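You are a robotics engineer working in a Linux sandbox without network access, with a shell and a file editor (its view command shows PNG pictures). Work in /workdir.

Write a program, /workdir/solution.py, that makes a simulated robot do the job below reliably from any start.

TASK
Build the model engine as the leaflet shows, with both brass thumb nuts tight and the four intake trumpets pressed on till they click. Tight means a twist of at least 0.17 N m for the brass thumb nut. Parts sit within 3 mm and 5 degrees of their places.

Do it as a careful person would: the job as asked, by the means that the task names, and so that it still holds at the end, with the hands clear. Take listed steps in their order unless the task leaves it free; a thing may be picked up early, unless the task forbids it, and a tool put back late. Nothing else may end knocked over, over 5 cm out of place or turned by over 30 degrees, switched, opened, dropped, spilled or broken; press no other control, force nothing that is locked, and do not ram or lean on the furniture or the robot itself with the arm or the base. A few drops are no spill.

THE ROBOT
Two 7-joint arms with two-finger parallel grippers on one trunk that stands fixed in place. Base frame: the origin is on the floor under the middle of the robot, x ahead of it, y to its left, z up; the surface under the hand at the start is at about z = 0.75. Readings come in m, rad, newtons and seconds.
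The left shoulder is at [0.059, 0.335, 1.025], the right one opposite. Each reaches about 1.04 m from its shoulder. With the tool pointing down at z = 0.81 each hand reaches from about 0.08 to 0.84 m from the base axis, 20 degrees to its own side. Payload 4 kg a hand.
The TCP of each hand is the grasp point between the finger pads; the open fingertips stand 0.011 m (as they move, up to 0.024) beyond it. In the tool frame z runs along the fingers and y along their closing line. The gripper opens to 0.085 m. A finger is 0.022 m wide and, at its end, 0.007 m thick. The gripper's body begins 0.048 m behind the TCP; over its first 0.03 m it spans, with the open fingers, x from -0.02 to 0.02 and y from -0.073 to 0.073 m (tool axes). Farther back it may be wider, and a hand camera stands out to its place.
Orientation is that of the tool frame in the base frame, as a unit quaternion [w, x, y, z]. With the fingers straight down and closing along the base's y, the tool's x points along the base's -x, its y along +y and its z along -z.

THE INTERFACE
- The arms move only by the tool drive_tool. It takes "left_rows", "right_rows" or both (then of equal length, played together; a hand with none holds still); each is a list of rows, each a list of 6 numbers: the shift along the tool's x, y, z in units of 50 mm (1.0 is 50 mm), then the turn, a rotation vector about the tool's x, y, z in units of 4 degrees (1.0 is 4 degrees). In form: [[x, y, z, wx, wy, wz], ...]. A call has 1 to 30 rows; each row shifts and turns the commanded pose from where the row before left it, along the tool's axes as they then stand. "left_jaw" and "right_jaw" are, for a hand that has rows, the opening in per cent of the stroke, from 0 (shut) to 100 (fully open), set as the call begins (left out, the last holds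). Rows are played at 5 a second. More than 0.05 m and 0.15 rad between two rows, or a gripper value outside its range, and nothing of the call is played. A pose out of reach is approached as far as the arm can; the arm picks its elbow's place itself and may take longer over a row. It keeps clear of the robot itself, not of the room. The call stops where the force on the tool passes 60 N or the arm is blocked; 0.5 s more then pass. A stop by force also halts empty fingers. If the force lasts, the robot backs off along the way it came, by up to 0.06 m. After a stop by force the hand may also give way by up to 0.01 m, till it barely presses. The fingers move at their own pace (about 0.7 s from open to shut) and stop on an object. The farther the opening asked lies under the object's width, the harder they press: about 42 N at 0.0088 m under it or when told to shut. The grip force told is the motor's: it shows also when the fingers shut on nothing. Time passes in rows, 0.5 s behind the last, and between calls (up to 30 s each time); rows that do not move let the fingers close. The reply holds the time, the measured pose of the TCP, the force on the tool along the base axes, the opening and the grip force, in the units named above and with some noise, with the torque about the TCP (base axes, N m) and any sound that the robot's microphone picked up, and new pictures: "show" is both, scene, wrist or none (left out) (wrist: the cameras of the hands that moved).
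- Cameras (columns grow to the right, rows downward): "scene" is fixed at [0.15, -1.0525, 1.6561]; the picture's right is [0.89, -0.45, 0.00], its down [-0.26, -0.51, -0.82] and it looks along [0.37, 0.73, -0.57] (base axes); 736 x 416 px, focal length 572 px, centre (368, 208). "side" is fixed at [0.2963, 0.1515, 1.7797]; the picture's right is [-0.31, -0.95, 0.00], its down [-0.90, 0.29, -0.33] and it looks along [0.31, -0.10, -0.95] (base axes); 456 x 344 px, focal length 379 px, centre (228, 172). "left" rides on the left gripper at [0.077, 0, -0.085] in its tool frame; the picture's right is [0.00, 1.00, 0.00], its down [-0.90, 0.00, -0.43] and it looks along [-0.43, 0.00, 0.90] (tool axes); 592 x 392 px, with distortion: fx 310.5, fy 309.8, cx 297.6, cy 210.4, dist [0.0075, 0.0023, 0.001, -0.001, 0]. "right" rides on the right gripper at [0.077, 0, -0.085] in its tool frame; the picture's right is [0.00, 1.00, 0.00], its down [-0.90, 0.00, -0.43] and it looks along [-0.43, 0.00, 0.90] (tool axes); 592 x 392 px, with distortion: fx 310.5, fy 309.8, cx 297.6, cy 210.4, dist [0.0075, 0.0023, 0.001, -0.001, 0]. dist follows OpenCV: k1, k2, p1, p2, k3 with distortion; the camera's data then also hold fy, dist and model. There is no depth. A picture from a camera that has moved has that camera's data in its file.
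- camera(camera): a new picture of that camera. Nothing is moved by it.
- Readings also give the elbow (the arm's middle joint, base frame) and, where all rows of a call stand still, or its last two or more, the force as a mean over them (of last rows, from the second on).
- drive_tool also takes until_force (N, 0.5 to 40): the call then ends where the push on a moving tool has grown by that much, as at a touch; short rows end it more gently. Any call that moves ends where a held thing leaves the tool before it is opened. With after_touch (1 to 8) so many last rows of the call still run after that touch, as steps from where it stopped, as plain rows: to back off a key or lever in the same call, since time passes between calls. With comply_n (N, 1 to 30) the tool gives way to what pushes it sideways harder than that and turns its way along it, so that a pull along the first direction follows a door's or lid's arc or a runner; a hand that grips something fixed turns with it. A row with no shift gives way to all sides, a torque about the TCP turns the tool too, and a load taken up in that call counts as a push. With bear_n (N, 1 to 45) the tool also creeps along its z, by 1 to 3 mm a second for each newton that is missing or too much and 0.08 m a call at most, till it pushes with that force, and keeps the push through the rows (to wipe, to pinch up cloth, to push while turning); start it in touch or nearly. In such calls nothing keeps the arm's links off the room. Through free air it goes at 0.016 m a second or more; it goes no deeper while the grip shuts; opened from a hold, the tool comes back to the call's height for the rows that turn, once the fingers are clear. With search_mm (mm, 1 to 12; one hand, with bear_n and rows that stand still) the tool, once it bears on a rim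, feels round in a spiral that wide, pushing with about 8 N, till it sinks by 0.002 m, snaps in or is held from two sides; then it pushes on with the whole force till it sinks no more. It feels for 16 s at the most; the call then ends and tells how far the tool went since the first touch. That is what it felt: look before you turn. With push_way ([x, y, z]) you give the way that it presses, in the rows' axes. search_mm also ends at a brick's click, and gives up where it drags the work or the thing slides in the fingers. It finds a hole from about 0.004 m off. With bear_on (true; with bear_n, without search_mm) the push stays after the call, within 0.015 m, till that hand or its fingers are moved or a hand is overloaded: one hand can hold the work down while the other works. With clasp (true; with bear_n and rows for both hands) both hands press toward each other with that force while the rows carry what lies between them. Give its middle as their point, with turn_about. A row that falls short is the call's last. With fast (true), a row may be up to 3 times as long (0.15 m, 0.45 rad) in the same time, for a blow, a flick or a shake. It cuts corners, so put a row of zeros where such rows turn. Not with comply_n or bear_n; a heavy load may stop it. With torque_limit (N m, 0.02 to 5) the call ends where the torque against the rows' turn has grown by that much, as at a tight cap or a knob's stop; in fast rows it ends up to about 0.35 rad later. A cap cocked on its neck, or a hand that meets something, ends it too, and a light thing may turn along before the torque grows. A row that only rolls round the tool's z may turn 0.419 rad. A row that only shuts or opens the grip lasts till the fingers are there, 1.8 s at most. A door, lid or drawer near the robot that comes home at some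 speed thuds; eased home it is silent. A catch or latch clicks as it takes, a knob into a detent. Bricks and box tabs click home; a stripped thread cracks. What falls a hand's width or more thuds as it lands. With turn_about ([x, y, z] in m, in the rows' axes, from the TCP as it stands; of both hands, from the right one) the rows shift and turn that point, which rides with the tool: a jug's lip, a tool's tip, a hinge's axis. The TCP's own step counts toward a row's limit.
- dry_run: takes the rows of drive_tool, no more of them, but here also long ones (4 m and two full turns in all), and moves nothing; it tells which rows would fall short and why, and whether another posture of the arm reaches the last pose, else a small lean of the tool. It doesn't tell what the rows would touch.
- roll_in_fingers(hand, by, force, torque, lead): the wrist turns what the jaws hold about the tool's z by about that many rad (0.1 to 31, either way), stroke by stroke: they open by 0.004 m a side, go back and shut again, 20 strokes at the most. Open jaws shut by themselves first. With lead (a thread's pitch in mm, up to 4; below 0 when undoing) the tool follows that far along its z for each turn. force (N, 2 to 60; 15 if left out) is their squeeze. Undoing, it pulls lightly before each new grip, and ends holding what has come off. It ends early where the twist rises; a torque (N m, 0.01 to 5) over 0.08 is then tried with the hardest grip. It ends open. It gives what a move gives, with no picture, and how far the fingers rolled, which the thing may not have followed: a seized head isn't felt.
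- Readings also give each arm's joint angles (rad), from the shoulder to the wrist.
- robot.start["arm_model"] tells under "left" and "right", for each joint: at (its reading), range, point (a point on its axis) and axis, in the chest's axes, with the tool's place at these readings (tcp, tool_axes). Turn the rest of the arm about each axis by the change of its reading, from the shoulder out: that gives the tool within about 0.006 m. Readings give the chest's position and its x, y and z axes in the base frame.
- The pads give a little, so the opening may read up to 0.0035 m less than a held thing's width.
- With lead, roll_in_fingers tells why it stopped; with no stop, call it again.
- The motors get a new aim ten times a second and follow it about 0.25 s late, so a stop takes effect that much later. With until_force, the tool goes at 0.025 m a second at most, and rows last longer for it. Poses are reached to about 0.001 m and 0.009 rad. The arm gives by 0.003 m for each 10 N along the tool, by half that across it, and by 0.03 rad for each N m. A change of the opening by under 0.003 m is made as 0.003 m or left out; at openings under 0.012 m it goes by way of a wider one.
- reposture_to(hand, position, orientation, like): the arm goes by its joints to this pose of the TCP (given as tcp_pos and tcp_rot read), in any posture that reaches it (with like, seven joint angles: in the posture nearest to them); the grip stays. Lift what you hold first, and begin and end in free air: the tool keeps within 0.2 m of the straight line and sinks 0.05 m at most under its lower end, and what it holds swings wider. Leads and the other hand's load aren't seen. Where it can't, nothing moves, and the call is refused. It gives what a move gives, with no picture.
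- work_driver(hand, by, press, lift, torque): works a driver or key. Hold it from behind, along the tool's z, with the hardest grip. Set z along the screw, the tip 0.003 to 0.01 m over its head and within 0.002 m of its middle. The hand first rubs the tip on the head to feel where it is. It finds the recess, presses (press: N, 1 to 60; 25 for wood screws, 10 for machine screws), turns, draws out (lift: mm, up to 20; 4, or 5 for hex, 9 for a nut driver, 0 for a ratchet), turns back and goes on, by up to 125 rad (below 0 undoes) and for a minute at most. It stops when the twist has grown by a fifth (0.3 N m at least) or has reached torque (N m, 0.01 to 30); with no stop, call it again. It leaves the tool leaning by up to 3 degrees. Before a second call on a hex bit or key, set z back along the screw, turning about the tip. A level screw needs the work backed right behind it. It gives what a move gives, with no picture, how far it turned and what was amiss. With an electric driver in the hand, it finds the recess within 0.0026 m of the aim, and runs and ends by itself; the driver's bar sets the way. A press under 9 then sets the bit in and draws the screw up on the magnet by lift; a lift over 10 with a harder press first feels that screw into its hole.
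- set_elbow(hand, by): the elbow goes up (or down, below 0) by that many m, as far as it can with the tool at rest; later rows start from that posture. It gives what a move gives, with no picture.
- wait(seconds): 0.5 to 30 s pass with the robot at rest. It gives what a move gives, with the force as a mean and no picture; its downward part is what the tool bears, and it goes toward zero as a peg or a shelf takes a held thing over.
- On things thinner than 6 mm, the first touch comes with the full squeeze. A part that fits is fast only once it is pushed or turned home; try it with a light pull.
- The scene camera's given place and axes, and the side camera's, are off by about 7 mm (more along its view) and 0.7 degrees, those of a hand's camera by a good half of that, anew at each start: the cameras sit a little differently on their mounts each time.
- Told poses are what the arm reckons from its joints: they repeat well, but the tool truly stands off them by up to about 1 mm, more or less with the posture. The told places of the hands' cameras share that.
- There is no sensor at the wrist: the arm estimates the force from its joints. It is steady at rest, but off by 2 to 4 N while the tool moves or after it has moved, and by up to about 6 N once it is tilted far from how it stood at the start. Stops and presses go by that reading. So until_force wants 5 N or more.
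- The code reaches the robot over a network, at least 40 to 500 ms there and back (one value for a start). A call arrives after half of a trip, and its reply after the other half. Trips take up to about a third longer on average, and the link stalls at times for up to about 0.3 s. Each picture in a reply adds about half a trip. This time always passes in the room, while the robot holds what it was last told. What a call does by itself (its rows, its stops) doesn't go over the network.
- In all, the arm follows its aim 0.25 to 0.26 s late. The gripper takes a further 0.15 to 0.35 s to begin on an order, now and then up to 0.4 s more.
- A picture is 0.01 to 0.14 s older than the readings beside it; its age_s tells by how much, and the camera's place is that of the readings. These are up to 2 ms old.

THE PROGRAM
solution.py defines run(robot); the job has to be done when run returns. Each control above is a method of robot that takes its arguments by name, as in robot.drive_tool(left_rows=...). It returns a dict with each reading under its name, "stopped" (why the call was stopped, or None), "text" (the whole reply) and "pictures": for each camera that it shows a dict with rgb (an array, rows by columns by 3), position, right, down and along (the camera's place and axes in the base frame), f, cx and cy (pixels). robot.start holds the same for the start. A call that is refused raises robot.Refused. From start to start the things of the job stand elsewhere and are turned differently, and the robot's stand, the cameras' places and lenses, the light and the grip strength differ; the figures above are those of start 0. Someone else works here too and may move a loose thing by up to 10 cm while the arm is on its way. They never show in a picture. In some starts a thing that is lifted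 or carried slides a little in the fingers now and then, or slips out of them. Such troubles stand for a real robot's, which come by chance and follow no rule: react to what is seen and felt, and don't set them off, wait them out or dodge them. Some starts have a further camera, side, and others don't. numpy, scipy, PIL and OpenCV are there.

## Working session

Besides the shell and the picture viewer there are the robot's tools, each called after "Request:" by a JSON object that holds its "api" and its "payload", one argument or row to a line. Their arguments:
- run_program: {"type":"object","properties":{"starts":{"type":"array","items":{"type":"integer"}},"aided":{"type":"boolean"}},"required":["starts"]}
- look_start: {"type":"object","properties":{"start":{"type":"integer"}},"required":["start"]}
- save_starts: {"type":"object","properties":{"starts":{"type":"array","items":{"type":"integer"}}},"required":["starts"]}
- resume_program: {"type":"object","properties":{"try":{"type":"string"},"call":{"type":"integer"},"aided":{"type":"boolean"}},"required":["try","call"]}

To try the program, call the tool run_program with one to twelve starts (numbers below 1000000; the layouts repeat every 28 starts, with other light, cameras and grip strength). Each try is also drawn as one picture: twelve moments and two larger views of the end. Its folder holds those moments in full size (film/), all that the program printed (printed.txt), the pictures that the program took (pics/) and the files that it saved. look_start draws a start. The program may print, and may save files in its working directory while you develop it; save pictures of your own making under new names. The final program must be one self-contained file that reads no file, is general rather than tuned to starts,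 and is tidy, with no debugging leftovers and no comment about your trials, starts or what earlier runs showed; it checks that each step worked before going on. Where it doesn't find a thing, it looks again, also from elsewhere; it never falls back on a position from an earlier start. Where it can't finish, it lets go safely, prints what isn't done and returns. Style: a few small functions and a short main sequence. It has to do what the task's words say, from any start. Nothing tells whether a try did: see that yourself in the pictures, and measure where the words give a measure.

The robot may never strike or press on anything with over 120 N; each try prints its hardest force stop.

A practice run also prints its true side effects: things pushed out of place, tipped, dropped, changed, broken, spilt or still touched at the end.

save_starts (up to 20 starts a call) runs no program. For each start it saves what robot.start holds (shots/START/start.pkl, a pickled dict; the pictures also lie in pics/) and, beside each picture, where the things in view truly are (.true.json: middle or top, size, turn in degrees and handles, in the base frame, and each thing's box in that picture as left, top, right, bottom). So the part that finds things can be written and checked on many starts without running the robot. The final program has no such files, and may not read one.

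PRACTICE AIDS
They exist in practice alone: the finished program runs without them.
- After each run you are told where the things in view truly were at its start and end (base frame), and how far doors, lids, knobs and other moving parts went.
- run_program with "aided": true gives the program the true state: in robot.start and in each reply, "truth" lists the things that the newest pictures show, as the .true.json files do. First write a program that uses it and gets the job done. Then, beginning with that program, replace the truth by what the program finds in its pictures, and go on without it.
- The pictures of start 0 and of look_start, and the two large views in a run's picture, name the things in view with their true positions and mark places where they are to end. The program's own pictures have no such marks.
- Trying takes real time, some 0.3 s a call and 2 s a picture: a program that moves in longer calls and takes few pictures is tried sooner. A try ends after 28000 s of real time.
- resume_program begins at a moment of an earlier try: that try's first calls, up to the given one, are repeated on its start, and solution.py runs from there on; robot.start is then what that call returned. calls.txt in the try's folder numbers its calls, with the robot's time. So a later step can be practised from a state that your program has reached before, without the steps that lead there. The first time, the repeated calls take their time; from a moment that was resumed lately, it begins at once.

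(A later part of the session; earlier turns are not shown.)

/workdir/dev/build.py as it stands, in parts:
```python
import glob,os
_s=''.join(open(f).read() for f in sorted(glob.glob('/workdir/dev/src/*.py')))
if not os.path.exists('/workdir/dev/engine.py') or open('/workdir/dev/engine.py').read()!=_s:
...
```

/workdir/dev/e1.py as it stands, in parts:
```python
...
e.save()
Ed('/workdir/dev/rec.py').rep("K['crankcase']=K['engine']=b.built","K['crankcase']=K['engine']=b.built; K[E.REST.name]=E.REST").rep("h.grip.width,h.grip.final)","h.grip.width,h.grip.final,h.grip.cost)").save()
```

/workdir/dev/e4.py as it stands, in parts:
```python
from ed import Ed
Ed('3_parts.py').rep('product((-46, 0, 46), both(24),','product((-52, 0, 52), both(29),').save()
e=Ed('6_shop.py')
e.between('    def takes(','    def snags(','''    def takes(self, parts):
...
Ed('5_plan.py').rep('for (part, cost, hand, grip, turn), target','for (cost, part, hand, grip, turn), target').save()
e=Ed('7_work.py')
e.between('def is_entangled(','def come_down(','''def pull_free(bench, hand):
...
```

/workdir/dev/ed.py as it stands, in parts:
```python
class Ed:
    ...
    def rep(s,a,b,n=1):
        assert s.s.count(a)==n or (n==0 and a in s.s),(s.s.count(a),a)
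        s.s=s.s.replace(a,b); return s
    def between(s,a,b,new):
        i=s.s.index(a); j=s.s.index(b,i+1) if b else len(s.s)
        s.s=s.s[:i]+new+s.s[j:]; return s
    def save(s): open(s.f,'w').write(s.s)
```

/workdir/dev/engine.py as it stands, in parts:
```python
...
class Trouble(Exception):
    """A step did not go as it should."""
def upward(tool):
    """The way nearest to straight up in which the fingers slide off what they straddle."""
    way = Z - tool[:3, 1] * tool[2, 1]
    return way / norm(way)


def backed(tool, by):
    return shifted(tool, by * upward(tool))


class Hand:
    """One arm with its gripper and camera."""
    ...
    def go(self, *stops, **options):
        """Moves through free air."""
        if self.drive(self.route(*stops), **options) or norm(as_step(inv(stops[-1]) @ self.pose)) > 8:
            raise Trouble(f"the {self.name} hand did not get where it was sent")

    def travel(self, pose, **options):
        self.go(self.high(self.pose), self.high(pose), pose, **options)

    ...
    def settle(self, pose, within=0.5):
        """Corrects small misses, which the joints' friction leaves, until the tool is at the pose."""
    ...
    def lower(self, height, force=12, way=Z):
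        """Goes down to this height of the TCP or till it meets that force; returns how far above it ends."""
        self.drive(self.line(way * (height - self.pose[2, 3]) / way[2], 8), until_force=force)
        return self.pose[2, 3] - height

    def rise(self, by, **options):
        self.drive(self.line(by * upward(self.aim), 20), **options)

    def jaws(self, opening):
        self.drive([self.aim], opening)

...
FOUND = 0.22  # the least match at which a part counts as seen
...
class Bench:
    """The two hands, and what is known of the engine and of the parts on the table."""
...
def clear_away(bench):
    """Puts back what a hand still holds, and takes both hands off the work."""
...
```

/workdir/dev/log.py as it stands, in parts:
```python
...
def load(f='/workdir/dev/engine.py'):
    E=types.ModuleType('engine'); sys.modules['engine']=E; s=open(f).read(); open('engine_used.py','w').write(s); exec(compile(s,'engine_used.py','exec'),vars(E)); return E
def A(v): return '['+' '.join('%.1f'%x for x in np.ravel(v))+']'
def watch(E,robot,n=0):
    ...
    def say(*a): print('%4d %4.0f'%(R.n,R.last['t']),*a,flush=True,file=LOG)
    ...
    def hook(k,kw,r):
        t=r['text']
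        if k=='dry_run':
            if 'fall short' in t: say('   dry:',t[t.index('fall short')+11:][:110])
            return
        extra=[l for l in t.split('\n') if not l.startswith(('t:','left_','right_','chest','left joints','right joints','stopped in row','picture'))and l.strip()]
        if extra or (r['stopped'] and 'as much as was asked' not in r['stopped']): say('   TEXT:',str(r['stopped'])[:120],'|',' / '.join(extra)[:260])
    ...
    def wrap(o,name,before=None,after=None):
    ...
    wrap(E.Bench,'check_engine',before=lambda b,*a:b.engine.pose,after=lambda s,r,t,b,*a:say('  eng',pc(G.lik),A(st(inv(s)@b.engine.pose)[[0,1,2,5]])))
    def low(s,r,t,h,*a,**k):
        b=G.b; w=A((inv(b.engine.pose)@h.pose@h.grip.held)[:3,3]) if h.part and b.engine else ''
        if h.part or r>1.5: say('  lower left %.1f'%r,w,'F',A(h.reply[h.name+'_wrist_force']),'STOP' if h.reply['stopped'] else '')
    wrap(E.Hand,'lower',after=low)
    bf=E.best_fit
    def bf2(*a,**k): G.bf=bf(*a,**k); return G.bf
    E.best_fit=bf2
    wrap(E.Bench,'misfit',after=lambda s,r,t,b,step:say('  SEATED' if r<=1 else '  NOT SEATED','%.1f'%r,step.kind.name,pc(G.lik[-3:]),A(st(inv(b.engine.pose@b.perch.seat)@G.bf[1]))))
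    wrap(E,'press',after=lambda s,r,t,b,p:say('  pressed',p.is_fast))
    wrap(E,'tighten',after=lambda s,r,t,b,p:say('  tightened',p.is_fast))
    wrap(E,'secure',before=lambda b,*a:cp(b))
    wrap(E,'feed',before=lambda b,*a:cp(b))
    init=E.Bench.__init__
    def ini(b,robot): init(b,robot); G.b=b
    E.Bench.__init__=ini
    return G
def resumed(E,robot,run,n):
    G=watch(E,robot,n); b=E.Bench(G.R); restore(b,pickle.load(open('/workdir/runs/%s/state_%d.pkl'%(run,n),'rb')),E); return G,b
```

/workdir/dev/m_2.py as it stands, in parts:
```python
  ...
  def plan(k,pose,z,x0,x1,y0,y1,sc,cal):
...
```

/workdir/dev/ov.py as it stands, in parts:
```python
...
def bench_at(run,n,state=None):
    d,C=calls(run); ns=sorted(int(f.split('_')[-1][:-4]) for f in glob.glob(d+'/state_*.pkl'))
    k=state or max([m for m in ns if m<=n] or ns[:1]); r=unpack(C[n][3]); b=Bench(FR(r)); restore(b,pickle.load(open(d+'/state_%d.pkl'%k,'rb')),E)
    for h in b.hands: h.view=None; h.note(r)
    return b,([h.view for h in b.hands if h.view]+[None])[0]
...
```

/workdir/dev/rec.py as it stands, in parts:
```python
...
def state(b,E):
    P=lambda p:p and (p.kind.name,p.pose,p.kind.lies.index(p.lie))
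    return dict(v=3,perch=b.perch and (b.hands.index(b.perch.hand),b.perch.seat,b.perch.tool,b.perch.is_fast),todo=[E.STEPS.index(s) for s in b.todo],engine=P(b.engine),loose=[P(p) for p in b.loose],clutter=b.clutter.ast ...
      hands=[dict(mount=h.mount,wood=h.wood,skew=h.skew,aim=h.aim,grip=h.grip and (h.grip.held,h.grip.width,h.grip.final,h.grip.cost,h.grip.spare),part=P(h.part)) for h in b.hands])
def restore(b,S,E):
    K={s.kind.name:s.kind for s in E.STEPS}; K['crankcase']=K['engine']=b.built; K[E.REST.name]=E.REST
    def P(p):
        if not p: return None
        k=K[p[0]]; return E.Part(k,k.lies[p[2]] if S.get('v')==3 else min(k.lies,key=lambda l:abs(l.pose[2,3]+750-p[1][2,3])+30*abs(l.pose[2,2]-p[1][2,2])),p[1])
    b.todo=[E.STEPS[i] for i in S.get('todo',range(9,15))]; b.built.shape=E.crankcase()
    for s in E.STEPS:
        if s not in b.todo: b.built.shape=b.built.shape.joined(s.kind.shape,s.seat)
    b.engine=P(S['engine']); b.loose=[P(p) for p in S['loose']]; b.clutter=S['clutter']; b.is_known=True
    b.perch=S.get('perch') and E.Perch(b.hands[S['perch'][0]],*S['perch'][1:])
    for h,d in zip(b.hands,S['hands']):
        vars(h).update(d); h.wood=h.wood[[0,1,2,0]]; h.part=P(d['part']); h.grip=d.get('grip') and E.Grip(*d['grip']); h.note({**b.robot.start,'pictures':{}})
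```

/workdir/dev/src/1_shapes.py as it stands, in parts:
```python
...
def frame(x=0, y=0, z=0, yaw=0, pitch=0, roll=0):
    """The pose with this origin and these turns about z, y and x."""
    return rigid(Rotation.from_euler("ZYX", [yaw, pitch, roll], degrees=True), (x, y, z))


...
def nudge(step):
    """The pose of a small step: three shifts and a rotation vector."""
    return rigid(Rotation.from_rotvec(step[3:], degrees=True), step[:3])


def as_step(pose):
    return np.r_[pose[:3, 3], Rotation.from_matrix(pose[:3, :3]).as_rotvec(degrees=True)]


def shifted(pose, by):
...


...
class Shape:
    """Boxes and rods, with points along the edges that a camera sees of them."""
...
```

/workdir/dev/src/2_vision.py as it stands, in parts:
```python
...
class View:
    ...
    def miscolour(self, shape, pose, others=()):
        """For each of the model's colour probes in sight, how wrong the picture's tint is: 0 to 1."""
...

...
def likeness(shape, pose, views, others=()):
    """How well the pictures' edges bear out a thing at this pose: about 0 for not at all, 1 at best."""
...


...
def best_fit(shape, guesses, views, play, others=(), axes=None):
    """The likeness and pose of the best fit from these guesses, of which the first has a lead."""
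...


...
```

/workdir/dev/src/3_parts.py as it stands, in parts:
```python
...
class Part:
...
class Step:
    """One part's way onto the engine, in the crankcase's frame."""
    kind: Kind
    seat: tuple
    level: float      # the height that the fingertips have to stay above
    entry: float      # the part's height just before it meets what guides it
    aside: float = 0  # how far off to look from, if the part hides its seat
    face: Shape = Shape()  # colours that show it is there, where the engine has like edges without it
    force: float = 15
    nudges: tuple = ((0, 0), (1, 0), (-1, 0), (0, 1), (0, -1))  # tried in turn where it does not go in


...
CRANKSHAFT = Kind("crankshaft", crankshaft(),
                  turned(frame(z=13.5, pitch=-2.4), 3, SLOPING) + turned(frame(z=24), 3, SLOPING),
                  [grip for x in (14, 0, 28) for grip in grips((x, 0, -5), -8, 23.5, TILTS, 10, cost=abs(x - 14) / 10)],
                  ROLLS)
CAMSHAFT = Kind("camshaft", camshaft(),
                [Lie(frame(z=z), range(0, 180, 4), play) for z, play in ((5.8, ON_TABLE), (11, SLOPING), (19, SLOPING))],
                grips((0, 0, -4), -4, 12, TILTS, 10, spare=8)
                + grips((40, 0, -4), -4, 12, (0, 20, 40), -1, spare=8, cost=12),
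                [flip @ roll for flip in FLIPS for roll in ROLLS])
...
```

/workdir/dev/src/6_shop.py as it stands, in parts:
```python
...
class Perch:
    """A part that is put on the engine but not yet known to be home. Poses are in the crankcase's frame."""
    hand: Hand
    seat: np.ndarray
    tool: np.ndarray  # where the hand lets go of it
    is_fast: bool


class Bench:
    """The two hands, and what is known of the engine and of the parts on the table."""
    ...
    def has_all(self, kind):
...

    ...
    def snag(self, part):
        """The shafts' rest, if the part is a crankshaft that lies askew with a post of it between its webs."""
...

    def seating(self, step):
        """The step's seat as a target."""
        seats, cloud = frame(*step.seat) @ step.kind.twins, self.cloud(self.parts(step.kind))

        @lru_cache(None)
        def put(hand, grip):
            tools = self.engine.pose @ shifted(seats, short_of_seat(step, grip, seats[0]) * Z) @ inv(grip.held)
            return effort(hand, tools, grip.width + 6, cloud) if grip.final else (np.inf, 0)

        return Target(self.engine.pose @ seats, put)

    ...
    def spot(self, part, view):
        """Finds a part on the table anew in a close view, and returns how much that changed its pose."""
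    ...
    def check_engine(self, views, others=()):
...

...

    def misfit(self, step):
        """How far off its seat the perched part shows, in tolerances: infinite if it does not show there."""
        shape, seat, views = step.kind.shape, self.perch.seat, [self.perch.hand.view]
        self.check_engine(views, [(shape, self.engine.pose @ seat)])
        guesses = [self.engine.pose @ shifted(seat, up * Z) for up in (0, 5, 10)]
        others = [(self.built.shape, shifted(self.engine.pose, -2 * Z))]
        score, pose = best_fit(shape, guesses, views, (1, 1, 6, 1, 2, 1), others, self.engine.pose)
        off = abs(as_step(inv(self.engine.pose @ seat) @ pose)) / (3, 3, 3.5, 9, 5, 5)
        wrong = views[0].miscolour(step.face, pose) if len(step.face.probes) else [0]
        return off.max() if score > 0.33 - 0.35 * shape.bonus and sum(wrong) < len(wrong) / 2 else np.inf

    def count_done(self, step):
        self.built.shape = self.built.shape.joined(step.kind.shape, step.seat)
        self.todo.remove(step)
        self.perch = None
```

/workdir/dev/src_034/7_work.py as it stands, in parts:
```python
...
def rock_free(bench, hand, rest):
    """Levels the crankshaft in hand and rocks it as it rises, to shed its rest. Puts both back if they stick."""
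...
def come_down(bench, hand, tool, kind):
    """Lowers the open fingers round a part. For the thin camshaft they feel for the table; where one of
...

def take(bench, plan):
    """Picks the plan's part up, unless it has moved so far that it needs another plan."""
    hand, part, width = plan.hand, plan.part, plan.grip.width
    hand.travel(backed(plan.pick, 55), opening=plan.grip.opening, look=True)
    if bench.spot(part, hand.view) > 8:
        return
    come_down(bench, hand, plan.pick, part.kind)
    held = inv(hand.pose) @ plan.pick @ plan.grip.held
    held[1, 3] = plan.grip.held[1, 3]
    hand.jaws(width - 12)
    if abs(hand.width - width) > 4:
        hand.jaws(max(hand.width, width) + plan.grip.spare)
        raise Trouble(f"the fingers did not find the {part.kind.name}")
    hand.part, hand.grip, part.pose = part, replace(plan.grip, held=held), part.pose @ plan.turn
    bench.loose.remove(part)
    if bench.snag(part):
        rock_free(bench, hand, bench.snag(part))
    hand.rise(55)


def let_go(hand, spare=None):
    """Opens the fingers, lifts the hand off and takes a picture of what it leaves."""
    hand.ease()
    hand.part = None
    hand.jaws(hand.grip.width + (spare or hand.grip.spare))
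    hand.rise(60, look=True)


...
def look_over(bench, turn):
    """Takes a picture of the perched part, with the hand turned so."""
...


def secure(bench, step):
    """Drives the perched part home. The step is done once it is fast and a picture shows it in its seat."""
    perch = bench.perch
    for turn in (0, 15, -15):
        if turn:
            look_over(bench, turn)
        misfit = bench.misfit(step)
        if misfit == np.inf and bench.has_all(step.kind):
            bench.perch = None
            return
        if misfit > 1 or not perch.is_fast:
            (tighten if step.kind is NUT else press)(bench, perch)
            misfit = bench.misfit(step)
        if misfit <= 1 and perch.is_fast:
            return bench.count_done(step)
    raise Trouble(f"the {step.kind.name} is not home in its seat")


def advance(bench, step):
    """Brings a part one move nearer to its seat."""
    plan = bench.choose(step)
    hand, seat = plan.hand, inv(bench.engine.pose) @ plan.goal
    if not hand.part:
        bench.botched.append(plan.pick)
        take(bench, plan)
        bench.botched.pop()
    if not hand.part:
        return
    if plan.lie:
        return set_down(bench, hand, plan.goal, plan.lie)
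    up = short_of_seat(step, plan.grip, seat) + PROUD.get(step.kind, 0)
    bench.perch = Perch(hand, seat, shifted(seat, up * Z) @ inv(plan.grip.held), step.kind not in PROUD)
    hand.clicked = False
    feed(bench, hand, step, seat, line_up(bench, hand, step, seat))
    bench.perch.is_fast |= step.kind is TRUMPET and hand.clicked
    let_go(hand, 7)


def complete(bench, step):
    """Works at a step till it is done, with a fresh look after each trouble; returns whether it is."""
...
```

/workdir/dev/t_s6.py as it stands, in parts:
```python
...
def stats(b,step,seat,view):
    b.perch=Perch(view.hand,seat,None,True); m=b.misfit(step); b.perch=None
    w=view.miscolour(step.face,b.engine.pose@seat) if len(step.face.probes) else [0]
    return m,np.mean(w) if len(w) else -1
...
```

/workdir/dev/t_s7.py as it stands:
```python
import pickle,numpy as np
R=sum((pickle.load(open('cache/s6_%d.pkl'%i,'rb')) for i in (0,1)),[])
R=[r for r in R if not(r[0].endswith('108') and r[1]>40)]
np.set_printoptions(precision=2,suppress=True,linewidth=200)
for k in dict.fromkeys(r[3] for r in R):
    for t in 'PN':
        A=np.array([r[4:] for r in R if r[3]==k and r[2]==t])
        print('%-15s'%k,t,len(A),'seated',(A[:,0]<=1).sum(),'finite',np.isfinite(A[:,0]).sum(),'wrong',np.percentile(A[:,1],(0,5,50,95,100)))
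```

View /workdir/view/a.png

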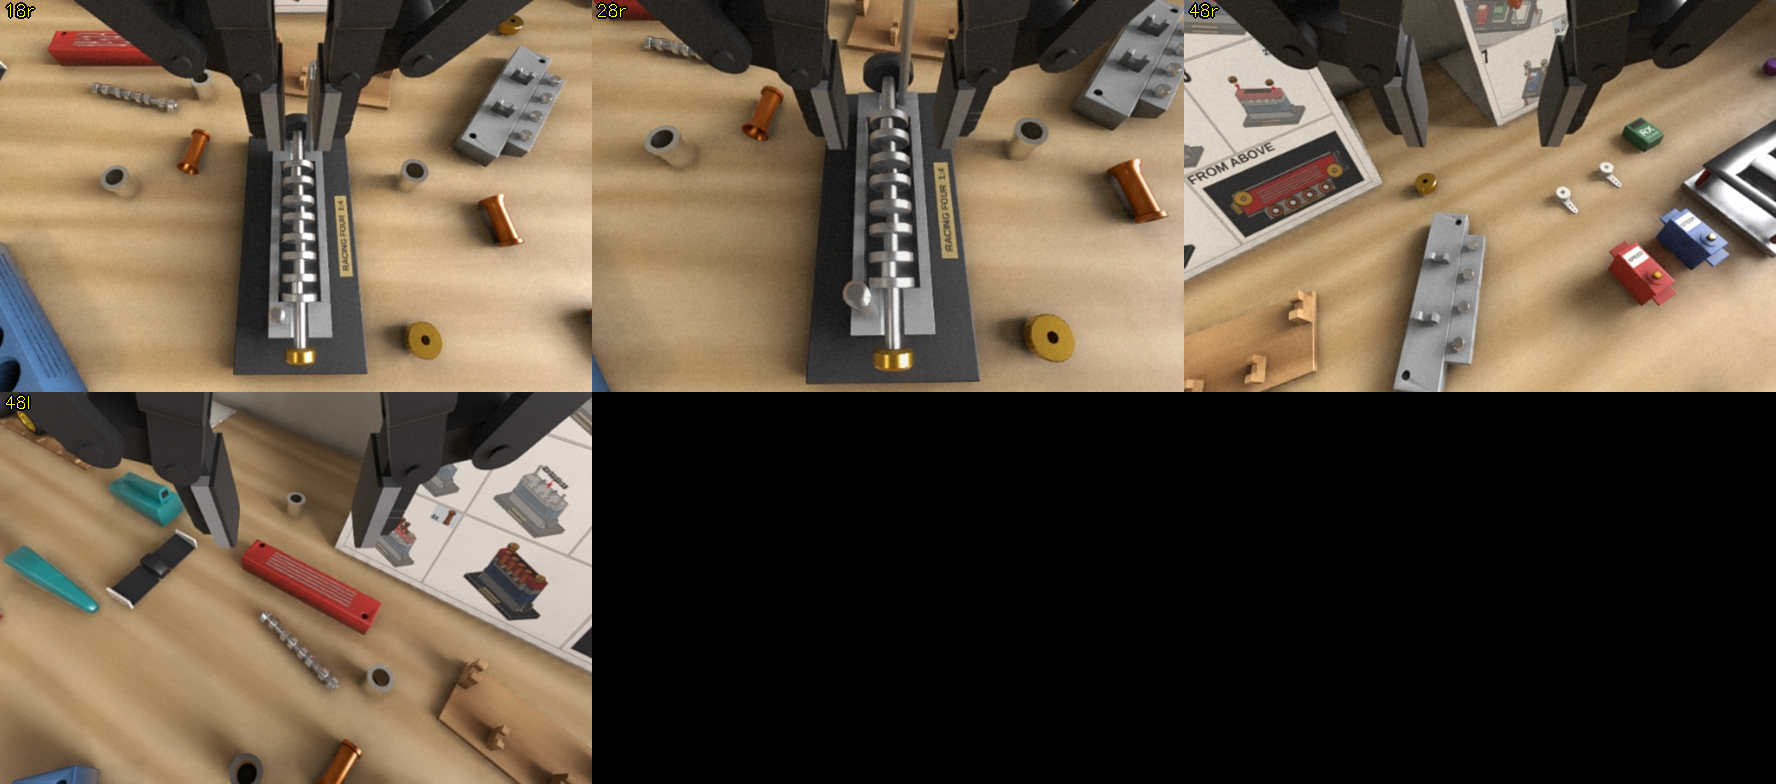

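```bash
cd /workdir/dev; sed -i "s/        print('%-15s'/        if len(A): print('%-15s'/" t_s7.py; python t_s7.py
cat > /tmp/e3.py <<'EOF'
import sys; sys.path.insert(0,'/workdir/dev')
from ed import Ed
e=Ed('6_shop.py')
e.rep('''    hand: Hand
    seat: np.ndarray
    tool: np.ndarray  # where the hand lets go of it
    is_fast: bool
''','''    hand: Hand
    part: Part
    seat: np.ndarray
    tool: np.ndarray         # where the hand lets go of it
    is_fast: bool
    pose: np.ndarray = None  # where it last showed
''')
e.between('    def misfit(','    def count_done(','''    def misfit(self, step):
        """How far off its seat the perched part shows, in tolerances: infinite if it does not show there."""
        shape, seat, view = step.kind.shape, self.perch.seat, self.perch.hand.view
        self.check_engine([view], [(shape, self.engine.pose @ seat)])
        engine, offsets = self.engine.pose, [0 * Z, 5 * Z, 10 * Z]
        if step.kind in (CRANKSHAFT, CAMSHAFT):  # a shaft may ride on the walls or the saddles
            offsets += [(x, 0, z) for x in range(-20, 21, 5) for z in (7, 16) if x]
        guesses = [engine @ shifted(seat, offset) for offset in offsets]
        others = [(self.built.shape, shifted(engine, -2 * Z))]
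        score, pose = best_fit(shape, guesses, [view], (1, 1, 6, 1, 2, 1), others, engine)
        wrong = view.miscolour(step.face, pose) if step.face else [0]
        if score < 0.33 - 0.35 * shape.bonus or sum(wrong) >= len(wrong) / 2:
            return np.inf
        self.perch.pose = inv(engine) @ pose
        return max(abs(as_step(inv(seat) @ self.perch.pose)) / (3, 3, 3.5, 9, 5, 5))

''').save()
Ed('3_parts.py').rep("    face: Shape = Shape()  #","    face: Shape = None  #").save()
e=Ed('7_work.py')
e.between('def take(','def let_go(','''def pinch(hand, part, grip):
    """Shuts the fingers on a part."""
    hand.jaws(grip.width - 12)
    if abs(hand.width - grip.width) > 4:
        hand.jaws(max(hand.width, grip.width) + grip.spare)
        raise Trouble(f"the fingers did not find the {part.kind.name}")
    hand.part, hand.grip = part, grip


def take(bench, plan):
    """Picks the plan's part up, unless it has moved so far that it needs another plan."""
    hand, part = plan.hand, plan.part
    hand.travel(backed(plan.pick, 55), opening=plan.grip.opening, look=True)
    if bench.spot(part, hand.view) > 8:
        return
    come_down(bench, hand, plan.pick, part.kind)
    held = inv(hand.pose) @ plan.pick @ plan.grip.held
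    held[1, 3] = plan.grip.held[1, 3]
    pinch(hand, part, replace(plan.grip, held=held))
    part.pose = part.pose @ plan.turn
    bench.loose.remove(part)
    if bench.snag(part):
        rock_free(bench, hand, bench.snag(part))
    hand.rise(55)


def take_back(bench, perch):
    """Picks up a perched part that has come to lie beside its seat."""
    hand, engine = perch.hand, bench.engine.pose
    off = (perch.pose - perch.seat)[:3, 3]
    tool = engine @ shifted(perch.tool, (*off[:2], max(0, off[2] - 12)))
    hand.go(backed(tool, 45), opening=hand.grip.opening)
    hand.settle(backed(tool, 25), 1)
    hand.lower(tool[2, 3], way=upward(tool))
    pinch(hand, perch.part, replace(hand.grip, held=inv(hand.pose) @ engine @ perch.pose))
    hand.rise(55)
    bench.perch = None


''')
e.rep('''            bench.perch = None
            return
        if misfit > 1 or not perch.is_fast:
''','''            bench.perch = None
            return
        if misfit < np.inf and norm((perch.pose - perch.seat)[:2, 3]) > 3.5:
            return take_back(bench, perch)
        if misfit > 1 or not perch.is_fast:
''')
e.rep("Perch(hand, seat, shifted","Perch(hand, hand.part, seat, shifted").save()
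e=Ed('/workdir/dev/rec.py')
e.rep("E.Perch(b.hands[S['perch'][0]],*S['perch'][1:])","E.Perch(b.hands[S['perch'][0]],E.Part(b.todo[0].kind,b.todo[0].kind.lies[0],E.frame(460,0,750)@b.todo[0].kind.lies[0].pose),*S['perch'][1:])").save()
Ed('/workdir/dev/t_s6.py').rep("Perch(view.hand,seat","Perch(view.hand,None,seat").rep("if len(step.face.probes)","if step.face").save()
EOF
python /tmp/e3.py; python build.py; (python t_s6.py 0 > /tmp/a0.txt 2>&1 &); python t_s6.py 1; sleep 25; cat /tmp/a0.txt;  python t_s7.py
cat > t_s8.py <<'EOF'
from ov import *
for n in (28,34,48+0,95,144,202):
    try:
        b,v=bench_at('030_start43',n)
        if b.perch and v: b.perch.hand.view=b.perch.hand.view or v; t=time.time(); m=b.misfit(b.todo[0]); print(n,m,b.perch.pose is not None and (as_step(inv(b.perch.seat)@b.perch.pose).round(1),likeness(CRANKSHAFT.shape,b.engine.pose@b.perch.pose,[v])),time.time()-t)
    except Exception as e: print(n,repr(e))
EOF
python t_s8.py; grep -n "SEATED" ../runs/030_start43/log.txt | head -8
```

```text
cylinder block  P 23 seated 23 finite 23 wrong [0.   0.   0.01 0.1  0.24]
cylinder block  N 24 seated 0 finite 0 wrong [0.85 0.88 0.97 1.   1.  ]
crankshaft      P 24 seated 24 finite 24 wrong [0. 0. 0. 0. 0.]
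cylinder liner  P 92 seated 92 finite 92 wrong [0.   0.   0.   0.   0.01]
cylinder liner  N 92 seated 0 finite 0 wrong [0.69 0.75 1.   1.01 1.04]
cylinder head   P 23 seated 23 finite 23 wrong [0.   0.   0.   0.07 0.11]
cylinder head   N 23 seated 0 finite 0 wrong [0.85 0.89 1.   1.   1.01]
camshaft        P 21 seated 21 finite 21 wrong [0. 0. 0. 0. 0.]
camshaft        N 23 seated 0 finite 0 wrong [0. 0. 0. 0. 0.]
cam cover       P 21 seated 21 finite 21 wrong [0. 0. 0. 0. 0.]
cam cover       N 21 seated 0 finite 0 wrong [1. 1. 1. 1. 1.]
thumb nut       P 42 seated 42 finite 42 wrong [0. 0. 0. 0. 0.]
thumb nut       N 42 seated 0 finite 0 wrong [0. 0. 0. 0. 0.]
intake trumpet  P 60 seated 60 finite 60 wrong [0. 0. 0. 0. 0.]
intake trumpet  N 81 seated 1 finite 1 wrong [0. 0. 0. 0. 0.]
cylinder block  P 23 seated 23 finite 23 wrong [0.   0.   0.01 0.1  0.24]
cylinder block  N 24 seated 0 finite 0 wrong [0.85 0.88 0.97 1.   1.  ]
crankshaft      P 24 seated 24 finite 24 wrong [0. 0. 0. 0. 0.]
cylinder liner  P 92 seated 92 finite 92 wrong [0.   0.   0.   0.   0.01]
cylinder liner  N 92 seated 0 finite 0 wrong [0.69 0.75 1.   1.01 1.04]
cylinder head   P 23 seated 23 finite 23 wrong [0.   0.   0.   0.07 0.11]
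cylinder head   N 23 seated 0 finite 0 wrong [0.85 0.89 1.   1.   1.01]
camshaft        P 21 seated 21 finite 21 wrong [0. 0. 0. 0. 0.]
camshaft        N 23 seated 0 finite 0 wrong [0. 0. 0. 0. 0.]
cam cover       P 21 seated 21 finite 21 wrong [0. 0. 0. 0. 0.]
cam cover       N 21 seated 0 finite 0 wrong [1. 1. 1. 1. 1.]
thumb nut       P 42 seated 42 finite 42 wrong [0. 0. 0. 0. 0.]
thumb nut       N 42 seated 0 finite 0 wrong [0. 0. 0. 0. 0.]
intake trumpet  P 60 seated 60 finite 60 wrong [0. 0. 0. 0. 0.]
intake trumpet  N 81 seated 1 finite 1 wrong [0. 0. 0. 0. 0.]
144 KeyError(144)
202 KeyError(202)
9:  28  124   NOT SEATED inf crankshaft 13/15/20 [0.4 0.9 1.3 0.0 0.2 0.3]
```

```bash
cd /workdir/dev; cut -c1-150 ../runs/030_start43/log.txt | head -14; cat > t_s8.py <<'EOF'
from ov import *
for n in (18,28):
    b,v=bench_at('030_start43',n,28)
    b.perch=Perch(v.hand,None,frame(0,0,39),None,True); t=time.time(); m=b.misfit(b.todo[0]); print(n,m,b.perch.pose is not None and (as_step(inv(b.perch.seat)@b.perch.pose).round(1),likeness(CRANKSHAFT.shape,b.engine.pose@b.perch.pose,[v])),time.time()-t)
EOF
python t_s8.py; ls ../runs/030_start43; grep -i "crank" ../runs/030_start43/*.txt | grep -v log.txt | cut -c1-300
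```

```text
   9   23 LOCATE 32s engine [492.1 23.8 0.6] {'block': 1, 'cover': 1, ' head': 1, 'shaft': 2, 'b nut': 2, 'umpet': 4, 'liner': 4, ' rest': 1}
  11   56 PLAN crankshaft r cost 9 from [702.6 -14.9 24.0] tilt 20 -> seat tilt 0 0.6s J56 [19.9 77.7]
  12   61   spot 35/35/18/18/37/37/16/16 m 37 [-0.3 -0.7 0.4 -0.0 -0.0 0.1]
  17   69   took w 23.5
  18   73    TEXT: stopped in row 20 (right hand): the held thing left the tool; the commanded pose is now the measured one | heard: thud
  18   73 PRINT Trouble: the crankshaft slipped out of the fingers
  26   88 LOCATE 30s engine [491.7 23.7 0.6] {'block': 1, 'cover': 1, ' head': 1, 'shaft': 2, 'b nut': 2, 'umpet': 4, 'liner': 4, ' rest': 1}
  28  124   eng 75 [0.5 0.4 -0.0 -0.0]
  28  124   NOT SEATED inf crankshaft 13/15/20 [0.4 0.9 1.3 0.0 0.2 0.3]
  30  129 PLAN crankshaft l cost 9 from [604.9 381.9 8.8] tilt 10 -> seat tilt 0 0.1s J56 [4.5 71.6]
  31  133   spot 4/4/6/6/2/2/3/3 m 28 [75.1 -1.1 13.4 2.0 0.1 173.2]
  32  133 PLAN crankshaft l cost 8 from [679.7 381.8 24.0] tilt 0 -> seat tilt 0 0.1s J56 [13.0 53.6]
  33  137    !! spot the crankshaft is not where it was [4.2 4.2 14.5 14.5] [27.9]
  33  137    !! take the crankshaft is not where it was [4.2 4.2 14.5 14.5] [27.9]
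18 3.1072134009956307 (array([-5.1,  0.1, 10.9, -0. , -6. , -0.1]), np.float64(0.42720648970641295)) 0.48743629455566406
28 5.965384986993286 (array([ 3.4,  0. , 20.9,  0. ,  1.6, -0.1]), np.float64(0.28519167782499666)) 0.4661979675292969
calls.pkl
calls.txt
engine_used.py
film
film.png
log.txt
pics
printed.txt
solution.py
state_100.pkl
state_128.pkl
state_26.pkl
state_28.pkl
state_31.pkl
state_50.pkl
state_53.pkl
state_72.pkl
state_9.pkl
```

```bash
cd /workdir/dev; cat > /tmp/e4.py <<'EOF'
import sys; sys.path.insert(0,'/workdir/dev')
from ed import Ed
e=Ed('6_shop.py')
e.between("        engine, offsets =","        others = [(self.built","""        engine, offsets = self.engine.pose, [frame(z=z) for z in (0, 5, 10)]
        if step.kind in (CRANKSHAFT, CAMSHAFT):  # a shaft may ride on the walls or saddles, at one end or both
            offsets += [frame(x, 0, z, pitch=pitch) for x in range(-20, 21, 4) if x
                        for z, pitch in ((10, -7), (7, 5), (6, 0), (16, 0))]
        guesses = [engine @ frame(*step.seat) @ offset @ frame(*-np.array(step.seat)) @ seat for offset in offsets]
""").save()
e=Ed('7_work.py')
e.rep('''        if misfit == np.inf and bench.has_all(step.kind):
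            bench.perch = None
            return
        if misfit < np.inf and norm((perch.pose - perch.seat)[:2, 3]) > 3.5:
''','''        is_beside = 1 < misfit < np.inf and norm((perch.pose - perch.seat)[:2, 3]) > 2.5
        if (is_beside or misfit == np.inf) and bench.has_all(step.kind):
            bench.perch = None
            return
        if is_beside:
''').save()
e=Ed('6_shop.py')
e.rep("guesses = [engine @ frame(*step.seat) @ offset @ frame(*-np.array(step.seat)) @ seat for offset in offsets]","guesses = engine @ seat @ offsets").save()
EOF
python /tmp/e4.py; python build.py; python t_s8.py; grep -n "seat = " -A2 src/7_work.py
```

```text
18 2.8620486834984797 (array([-4.8,  0.1, 10. ,  0. , -7.2, -0.1]), np.float64(0.4426709279982449)) 1.1824438571929932
28 2.7783620417772 (array([-4.8,  0.1,  9.7,  0. , -7.6, -0.2]), np.float64(0.5412152791912529)) 1.173346757888794
212:    hand, seat = plan.hand, inv(bench.engine.pose) @ plan.goal
213-    if not hand.part:
214-        bench.botched.append(plan.pick)
```

```bash
cd /workdir/dev; cat > /tmp/e5.py <<'EOF'
import sys; sys.path.insert(0,'/workdir/dev')
from ed import Ed
e=Ed('6_shop.py')
e.rep('''    seat: np.ndarray
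    tool: np.ndarray         # where the hand lets go of it
    is_fast: bool
    pose: np.ndarray = None  # where it last showed
''','''    tool: np.ndarray        # where the hand lets go of it
    is_fast: bool
    off: np.ndarray = None  # the step from its seat to where it last showed
''')
e.rep('''but not yet known to be home. Poses are in the crankcase's frame."""''','''but not yet known to be home."""''')
e.rep("# where the hand lets go of it","# where the hand lets go of it, in the crankcase's frame")
e.between('    def misfit(','    def count_done(','''    def misfit(self, step):
        """How far off its seat the perched part shows, in tolerances: infinite if it does not show there."""
        shape, view, offsets = step.kind.shape, self.perch.hand.view, [frame(z=z) for z in (0, 5, 10)]
        if step.kind in (CRANKSHAFT, CAMSHAFT):  # a shaft may ride on the walls or saddles, at one end or both
            offsets += [frame(x, 0, z, pitch=pitch) for x in range(-20, 21, 4) if x
                        for z, pitch in ((10, -7), (7, 5), (6, 0), (16, 0))]
        self.check_engine([view], [(shape, self.seat(step))])
        others = [(self.built.shape, shifted(self.engine.pose, -2 * Z))]
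        score, pose = best_fit(shape, self.seat(step) @ offsets, [view], (1, 1, 6, 1, 2, 1), others)
        wrong = view.miscolour(step.face, pose) if step.face else [0]
        self.perch.off = as_step(inv(self.seat(step)) @ pose)
        is_there = score > 0.33 - 0.35 * shape.bonus and sum(wrong) < len(wrong) / 2
        return max(abs(self.perch.off) / (3, 3, 3.5, 9, 5, 5)) if is_there else np.inf

''')
e.rep('''    def seating(self, step):
''','''    def seat(self, step):
        return self.engine.pose @ frame(*step.seat)

    def seating(self, step):
''').save()
e=Ed('7_work.py')
e.between('def take_back(','def let_go(','''def take_back(bench, step):
    """Picks the perched part up again from beside its seat."""
    perch, hand = bench.perch, bench.perch.hand
    tool = bench.engine.pose @ shifted(perch.tool, (*perch.off[:2], max(0, perch.off[2] - 12)))
    hand.go(backed(tool, 45), opening=hand.grip.opening)
    hand.settle(backed(tool, 25), 1)
    hand.lower(tool[2, 3], way=upward(tool))
    pinch(hand, perch.part, replace(hand.grip, held=inv(hand.pose) @ bench.seat(step) @ nudge(perch.off)))
    hand.rise(55)
    bench.perch = None


''')
e.rep("norm((perch.pose - perch.seat)[:2, 3]) > 2.5","norm(perch.off[:2]) > 2.5").rep("take_back(bench, perch)","take_back(bench, step)")
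e.rep("Perch(hand, hand.part, seat, shifted","Perch(hand, hand.part, shifted").save()
e=Ed('/workdir/dev/rec.py')
e.rep("b.perch.seat,b.perch.tool","None,b.perch.tool").rep("*S['perch'][1:])","*S['perch'][2:])").save()
Ed('/workdir/dev/log.py').rep("A(st(inv(b.engine.pose@b.perch.seat)@G.bf[1]))","A(b.perch.off),'%.2f'%G.bf[0]").rep("    wrap(E,'press',","    wrap(E,'take_back',after=lambda s,r,t,b,p:say('  TOOK BACK'))\n    wrap(E,'press',").save()
Ed('/workdir/dev/t_s6.py').rep("Perch(view.hand,None,seat,","Perch(view.hand,None,").save()
EOF
python /tmp/e5.py; python build.py; (python t_s6.py 0 > /tmp/a0.txt 2>&1 &); python t_s6.py 1; sleep 30; cat /tmp/a0.txt;  python t_s7.py
cat > /workdir/solution.py <<'EOF'
import sys; sys.path.insert(0,'/workdir/dev')
from log import *
def run(robot):
    E=load(); G,b=resumed(E,robot,'030_start43',26); G.R.n=28
    b.loose=[p for p in b.loose if p.kind is not E.CRANKSHAFT]; b.perch.hand.aim=b.perch.hand.pose
    E.look_over(b,0)
    G.say(E.complete(b,b.todo[0]))
EOF
```

```text
cylinder block  P 23 seated 23 finite 23 wrong [0.   0.   0.01 0.1  0.24]
cylinder block  N 24 seated 0 finite 0 wrong [0.85 0.88 0.97 1.   1.  ]
crankshaft      P 24 seated 24 finite 24 wrong [0. 0. 0. 0. 0.]
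cylinder liner  P 92 seated 92 finite 92 wrong [0.   0.   0.   0.   0.01]
cylinder liner  N 92 seated 0 finite 0 wrong [0.69 0.75 1.   1.01 1.04]
cylinder head   P 23 seated 23 finite 23 wrong [0.   0.   0.   0.07 0.11]
cylinder head   N 23 seated 0 finite 0 wrong [0.85 0.89 1.   1.   1.01]
camshaft        P 21 seated 21 finite 21 wrong [0. 0. 0. 0. 0.]
camshaft        N 23 seated 0 finite 0 wrong [0. 0. 0. 0. 0.]
cam cover       P 21 seated 21 finite 21 wrong [0. 0. 0. 0. 0.]
cam cover       N 21 seated 0 finite 0 wrong [1. 1. 1. 1. 1.]
thumb nut       P 42 seated 42 finite 42 wrong [0. 0. 0. 0. 0.]
thumb nut       N 42 seated 0 finite 0 wrong [0. 0. 0. 0. 0.]
intake trumpet  P 60 seated 60 finite 60 wrong [0. 0. 0. 0. 0.]
intake trumpet  N 81 seated 1 finite 1 wrong [0. 0. 0. 0. 0.]
```

Request:
{"api": "resume_program", "payload": {
  "try": "030_start43",
  "call": 28,
  "aided": true
}}

```text
start 43: the program ran to its end; ended at 174 s after 29 calls; force stops 0; side effects: none; picture: runs/035_start43/film.png
truly, at the start (base frame, m): engine crankcase middle [0.492, 0.024, 0.82], turned 1.0 degrees; crankshaft middle [0.702, -0.015, 0.775], turned -101.0 degrees; cylinder block middle [0.42, 0.245, 0.77], turned 44.0 degrees; cylinder liner middle [0.818, 0.303, 0.764], turned -115.0 degrees; cylinder liner middle [0.541, 0.188, 0.764], turned -100.0 degrees; cylinder liner middle [0.547, -0.079, 0.764], turned -164.0 degrees; cylinder liner middle [0.658, 0.126, 0.764], turned 5.0 degrees; cylinder head middle [0.631, -0.201, 0.767], turned -37.0 degrees; camshaft middle [0.651, 0.204, 0.757], turned 74.0 degrees; cam cover middle [0.72, 0.23, 0.762], turned -90.0 degrees; brass thumb nut middle [0.757, -0.235, 0.757], turned 146.0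 degrees; brass thumb nut middle [0.412, -0.069, 0.757], turned 29.0 degrees; intake trumpet middle [0.579, 0.127, 0.76], turned -100.0 degrees; intake trumpet middle [0.506, -0.154, 0.76], turned 99.0 degrees; intake trumpet middle [0.415, -0.214, 0.76], turned 100.0 degrees; intake trumpet middle [0.449, -0.318, 0.76], turned 48.0 degrees
truly, at the end (base frame, m): engine crankcase middle [0.492, 0.024, 0.82], turned 1.0 degrees; crankshaft middle [0.492, 0.024, 0.789], turned 0.0 degrees; cylinder block middle [0.42, 0.245, 0.77], turned 44.0 degrees; cylinder liner middle [0.818, 0.303, 0.764], turned -115.0 degrees; cylinder liner middle [0.541, 0.188, 0.764], turned -100.0 degrees; cylinder liner middle [0.547, -0.079, 0.764], turned -164.0 degrees; cylinder liner middle [0.658, 0.126, 0.764], turned 5.0 degrees; cylinder head middle [0.631, -0.201, 0.767], turned -37.0 degrees; camshaft middle [0.651, 0.204, 0.757], turned 74.0 degrees; cam cover middle [0.72, 0.23, 0.762], turned -90.0 degrees; brass thumb nut middle [0.757, -0.235, 0.757], turned 146.0 degrees; brass thumb nut middle [0.412, -0.069, 0.757], turned 29.0 degrees; intake trumpet middle [0.579, 0.127, 0.76], turned -100.0 degrees; intake trumpet middle [0.506, -0.154, 0.76], turned 99.0 degrees; intake trumpet middle [0.415, -0.214, 0.76], turned 100.0 degrees; intake trumpet middle [0.449, -0.318, 0.76], turned 48.0 degrees
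```

```bash
cd /workdir; cut -c1-170 runs/035_start43/log.txt
```

```text
  29  126   eng 76 [0.2 0.3 -0.2 0.0]
  29  126   NOT SEATED 2.7 crankshaft 7/2/11 [-4.7 0.1 9.5 0.0 -7.5 -0.2] 0.51
  35  134   TOOK BACK
  36  134 PLAN crankshaft r cost 24 held -> stage0 [420.0 120.0] tilt 5 1.9s J56 [19.8 63.0]
  37  138   held 15/23/14/13/6/25/41/16 [1.3 -0.3 1.0 0.0 -0.3 -0.1] w 24.0
  39  141   lower left 1.6 [-70.9 96.8 13.6] F [-1.6 3.0 2.2] 
  43  148    dry:  row 8 (row 8: joint 4 at its end (1 is at the shoulder); short by 0.018 m and 0.0 rad; another posture of the
  44  148 PLAN crankshaft r cost 8 from [420.0 120.0 13.5] tilt 2 -> seat tilt 0 0.6s J56 [-0.9 72.2]
  45  153   spot 16/16/11/11/2/2/4/4 m 6 [0.1 1.9 -0.1 0.1 0.0 1.5]
  50  160   took w 24.0
  51  163   held 10/30/24/21/53/23/34/21 [0.0 0.4 -0.1 0.0 0.2 0.8] w 24.0
  51  163   eng 70 [0.2 0.0 -0.1 0.0]
  53  169   lower left -1.0 [-0.0 0.1 62.7] F [0.7 3.9 0.5] 
  54  170   held 13/29/30/31/37/33/36/48 [0.1 0.0 -0.1 -0.0 0.0 -0.0] w 24.0
  54  170   eng 74 [-0.1 0.0 -0.1 0.0]
  55  171   lower left -0.4 [-0.6 -0.3 49.7] F [0.0 3.4 0.8] 
  57  174   eng 75 [-0.3 0.1 -0.1 0.0]
  57  174   SEATED 0.1 crankshaft 6/8/11 [-0.3 0.2 -0.2 0.0 -0.0 -0.3] 0.57
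  57  174 True
```

```bash
cd /workdir/dev; cat > drop.py <<'EOF'
"""aided harness: lets go of parts part way through their first carry to the seat"""
import os
from log import *
def run_drops(robot,scenarios,claim):
    k=0
    while True:
        try: os.makedirs('/workdir/dev/cache/%s_%d'%(claim,k)); break
        except FileExistsError: k+=1
    plan=dict(scenarios[k%len(scenarios)]); E=load(); G=watch(E,robot); G.say('SCENARIO',k,plan); S=types.SimpleNamespace(at=None)
    def truth(name):
        for t in G.R.truth:
            if name in t['name']: G.say('   TRUE',t['name'],np.round(np.array(t['centre'])*1000),t['yaw'],t['tilt'])
    carry,drive,locate=E.Hand.carry,E.Hand.drive,E.Bench.locate
    def carry2(h,*a,**kw):
        key=[n for n in plan if n in h.part.kind.name]
        if key and G.b.perch: S.at=plan.pop(key[0])
        carry(h,*a,**kw)
    def drive2(h,poses,opening=None,**kw):
        if S.at is None: return drive(h,poses,opening,**kw)
        n=max(1,min(len(poses)-1,int(S.at*len(poses)))); S.at=None; part=h.part
        if n>3: drive(h,poses[:n-3])
        h.part=None; drive(h,poses[max(0,n-3):n+1],h.grip.width+7); h.jaws(h.grip.width-12); h.part=part
        G.say('DROPPED',part.kind.name,'row %d/%d'%(n,len(poses)),'over',A((np.linalg.inv(G.b.engine.pose)@poses[n]@h.grip.held)[:3,3])); S.name=part.kind.name
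        drive(h,[h.aim],look=True)
    def locate2(b,v):
        locate(b,v)
        if getattr(S,'name',None):
            for p in b.loose:
                if p.kind.name==S.name: G.say('   FOUND',A(p.pose[:3,3]),'lie',p.kind.lies.index(p.lie))
            for t in S.seen.values():
                if S.name in t['name']: G.say('   TRUE',np.round(np.array(t['centre'])*1000),t['yaw'],t['tilt'])
        S.seen.clear()
    S.seen={}; hook=G.R.hook
    def hook2(k,kw,r):
        hook(k,kw,r)
        for t in r.get('truth') or []: S.seen[t['name'],tuple(np.round(t['centre'],2))]=t
    G.R.hook=hook2; E.Hand.carry,E.Hand.drive,E.Bench.locate=carry2,drive2,locate2
    b=E.Bench(G.R); b.todo=b.todo[:9]+b.todo[11:]+b.todo[9:11]
    for step in list(b.todo):
        if not plan: break
        if not any(n in step.kind.name for n in plan) and step.kind in (E.TRUMPET,E.NUT): b.todo.remove(step); b.todo.append(step); continue
        if not E.complete(b,step): G.say('FAILED',step.kind.name); break
    E.clear_away(b); G.say('END',plan)
EOF
cat > /workdir/solution.py <<'EOF'
import sys; sys.path.insert(0,'/workdir/dev')
from drop import *
def run(robot):
    run_drops(robot,[dict(crank=.9,liner=.3,camshaft=.5,trumpet=.6),dict(block=.5,liner=.95,cover=.4,nut=.9),dict(crank=.6,head=.4,camshaft=.95,trumpet=.95),
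      dict(liner=.7,head=.8,cover=.9,nut=.5),dict(crank=.8,block=.8,camshaft=.8,nut=.75),dict(block=.25,head=.6,cover=.7,trumpet=.8)],'d036')
EOF
cp -r src src_036
```

```text
(no output)
```

Request:
{"api": "run_program", "payload": {
  "starts": [112,113,114,116,117,118],
  "aided": true
}}

```text
start 112: the program ran to its end; ended at 890 s after 368 calls; force stops 0; side effects: none; picture: runs/036_start112/film.png
truly, at the start (base frame, m): engine crankcase middle [0.608, -0.101, 0.82], turned -86.0 degrees; crankshaft middle [0.742, -0.079, 0.775], turned -87.0 degrees; cylinder block middle [0.449, 0.158, 0.77], turned -156.0 degrees; cylinder liner middle [0.835, 0.236, 0.764], turned 45.0 degrees; cylinder liner middle [0.816, 0.186, 0.764], turned 139.0 degrees; cylinder liner middle [0.605, 0.067, 0.764], turned -81.0 degrees; cylinder liner middle [0.51, -0.11, 0.764], turned -155.0 degrees; cylinder head middle [0.604, -0.304, 0.767], turned -95.0 degrees; camshaft middle [0.755, -0.395, 0.757], turned -49.0 degrees; cam cover middle [0.715, 0.133, 0.762], turned -84.0 degrees; brass thumb nut middle [0.726, -0.218, 0.757], turned -43.0 degrees; brass thumb nut middle [0.45, -0.212, 0.757], turned 15.0 degrees; intake trumpet middle [0.48, 0.012, 0.76], turned -62.0 degrees; intake trumpet middle [0.727, -0.303, 0.76], turned 102.0 degrees; intake trumpet middle [0.673, -0.247, 0.76], turned 165.0 degrees; intake trumpet middle [0.796, -0.32, 0.76], turned 82.0 degrees
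truly, at the end (base frame, m): engine crankcase middle [0.607, -0.101, 0.82], turned -86.0 degrees; crankshaft middle [0.608, -0.102, 0.789], turned -86.0 degrees; cylinder block middle [0.607, -0.101, 0.814], turned 94.0 degrees; cylinder liner middle [0.835, 0.236, 0.764], turned 45.0 degrees; cylinder liner middle [0.816, 0.186, 0.764], turned 139.0 degrees; cylinder liner middle [0.605, 0.067, 0.764], turned -81.0 degrees; cylinder liner middle [0.722, -0.089, 0.767], turned -142.0 degrees; cylinder head middle [0.604, -0.304, 0.767], turned -95.0 degrees; camshaft middle [0.755, -0.395, 0.757], turned -49.0 degrees; cam cover middle [0.715, 0.133, 0.762], turned -84.0 degrees; brass thumb nut middle [0.726, -0.218, 0.757], turned -43.0 degrees; brass thumb nut middle [0.45, -0.212, 0.757], turned 15.0 degrees; intake trumpet middle [0.472, -0.033, 0.76], turned -160.0 degrees; intake trumpet middle [0.727, -0.303, 0.76], turned 102.0 degrees; intake trumpet middle [0.673, -0.247, 0.76], turned 165.0 degrees; intake trumpet middle [0.796, -0.32, 0.76], turned 82.0 degrees

start 113: the simulator could not run this start; take another

start 114: the simulator could not run this start; take another

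start 116: the simulator could not run this start; take another

start 117: the program ran to its end; ended at 864 s after 273 calls; force stops 0; side effects: none; picture: runs/036_start117/film.png
truly, at the start (base frame, m): engine crankcase middle [0.603, -0.124, 0.82], turned -83.0 degrees; crankshaft middle [0.737, -0.08, 0.775], turned -90.0 degrees; cylinder block middle [0.593, 0.095, 0.77], turned -82.0 degrees; cylinder liner middle [0.444, 0.102, 0.764], turned -100.0 degrees; cylinder liner middle [0.517, 0.183, 0.764], turned -27.0 degrees; cylinder liner middle [0.519, 0.139, 0.764], turned 7.0 degrees; cylinder liner middle [0.767, 0.196, 0.764], turned 71.0 degrees; cylinder head middle [0.728, -0.402, 0.767], turned 83.0 degrees; camshaft middle [0.483, -0.075, 0.757], turned 61.0 degrees; cam cover middle [0.676, 0.094, 0.762], turned -93.0 degrees; brass thumb nut middle [0.386, -0.298, 0.757], turned -30.0 degrees; brass thumb nut middle [0.513, -0.281, 0.757], turned -62.0 degrees; intake trumpet middle [0.411, -0.022, 0.76], turned -77.0 degrees; intake trumpet middle [0.682, -0.279, 0.76], turned -47.0 degrees; intake trumpet middle [0.61, -0.301, 0.76], turned 122.0 degrees; intake trumpet middle [0.738, -0.231, 0.76], turned 8.0 degrees
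truly, at the end (base frame, m): engine crankcase middle [0.603, -0.124, 0.82], turned -83.0 degrees; crankshaft middle [0.603, -0.124, 0.789], turned -83.0 degrees; cylinder block middle [0.603, -0.124, 0.814], turned -83.0 degrees; cylinder liner middle [0.597, -0.082, 0.82], turned -149.0 degrees; cylinder liner middle [0.604, -0.137, 0.82], turned -69.0 degrees; cylinder liner middle [0.601, -0.11, 0.82], turned -46.0 degrees; cylinder liner middle [0.608, -0.165, 0.82], turned 53.0 degrees; cylinder head middle [0.672, -0.249, 0.767], turned -155.0 degrees; camshaft middle [0.483, -0.075, 0.757], turned 61.0 degrees; cam cover middle [0.676, 0.094, 0.762], turned -93.0 degrees; brass thumb nut middle [0.386, -0.298, 0.757], turned -30.0 degrees; brass thumb nut middle [0.513, -0.281, 0.757], turned -62.0 degrees; intake trumpet middle [0.411, -0.022, 0.76], turned -77.0 degrees; intake trumpet middle [0.703, -0.315, 0.76], turned 143.0 degrees; intake trumpet middle [0.621, -0.322, 0.76], turned -65.0 degrees; intake trumpet middle [0.77, -0.218, 0.76], turned 5.0 degrees

start 118: the simulator could not run this start; take another
```

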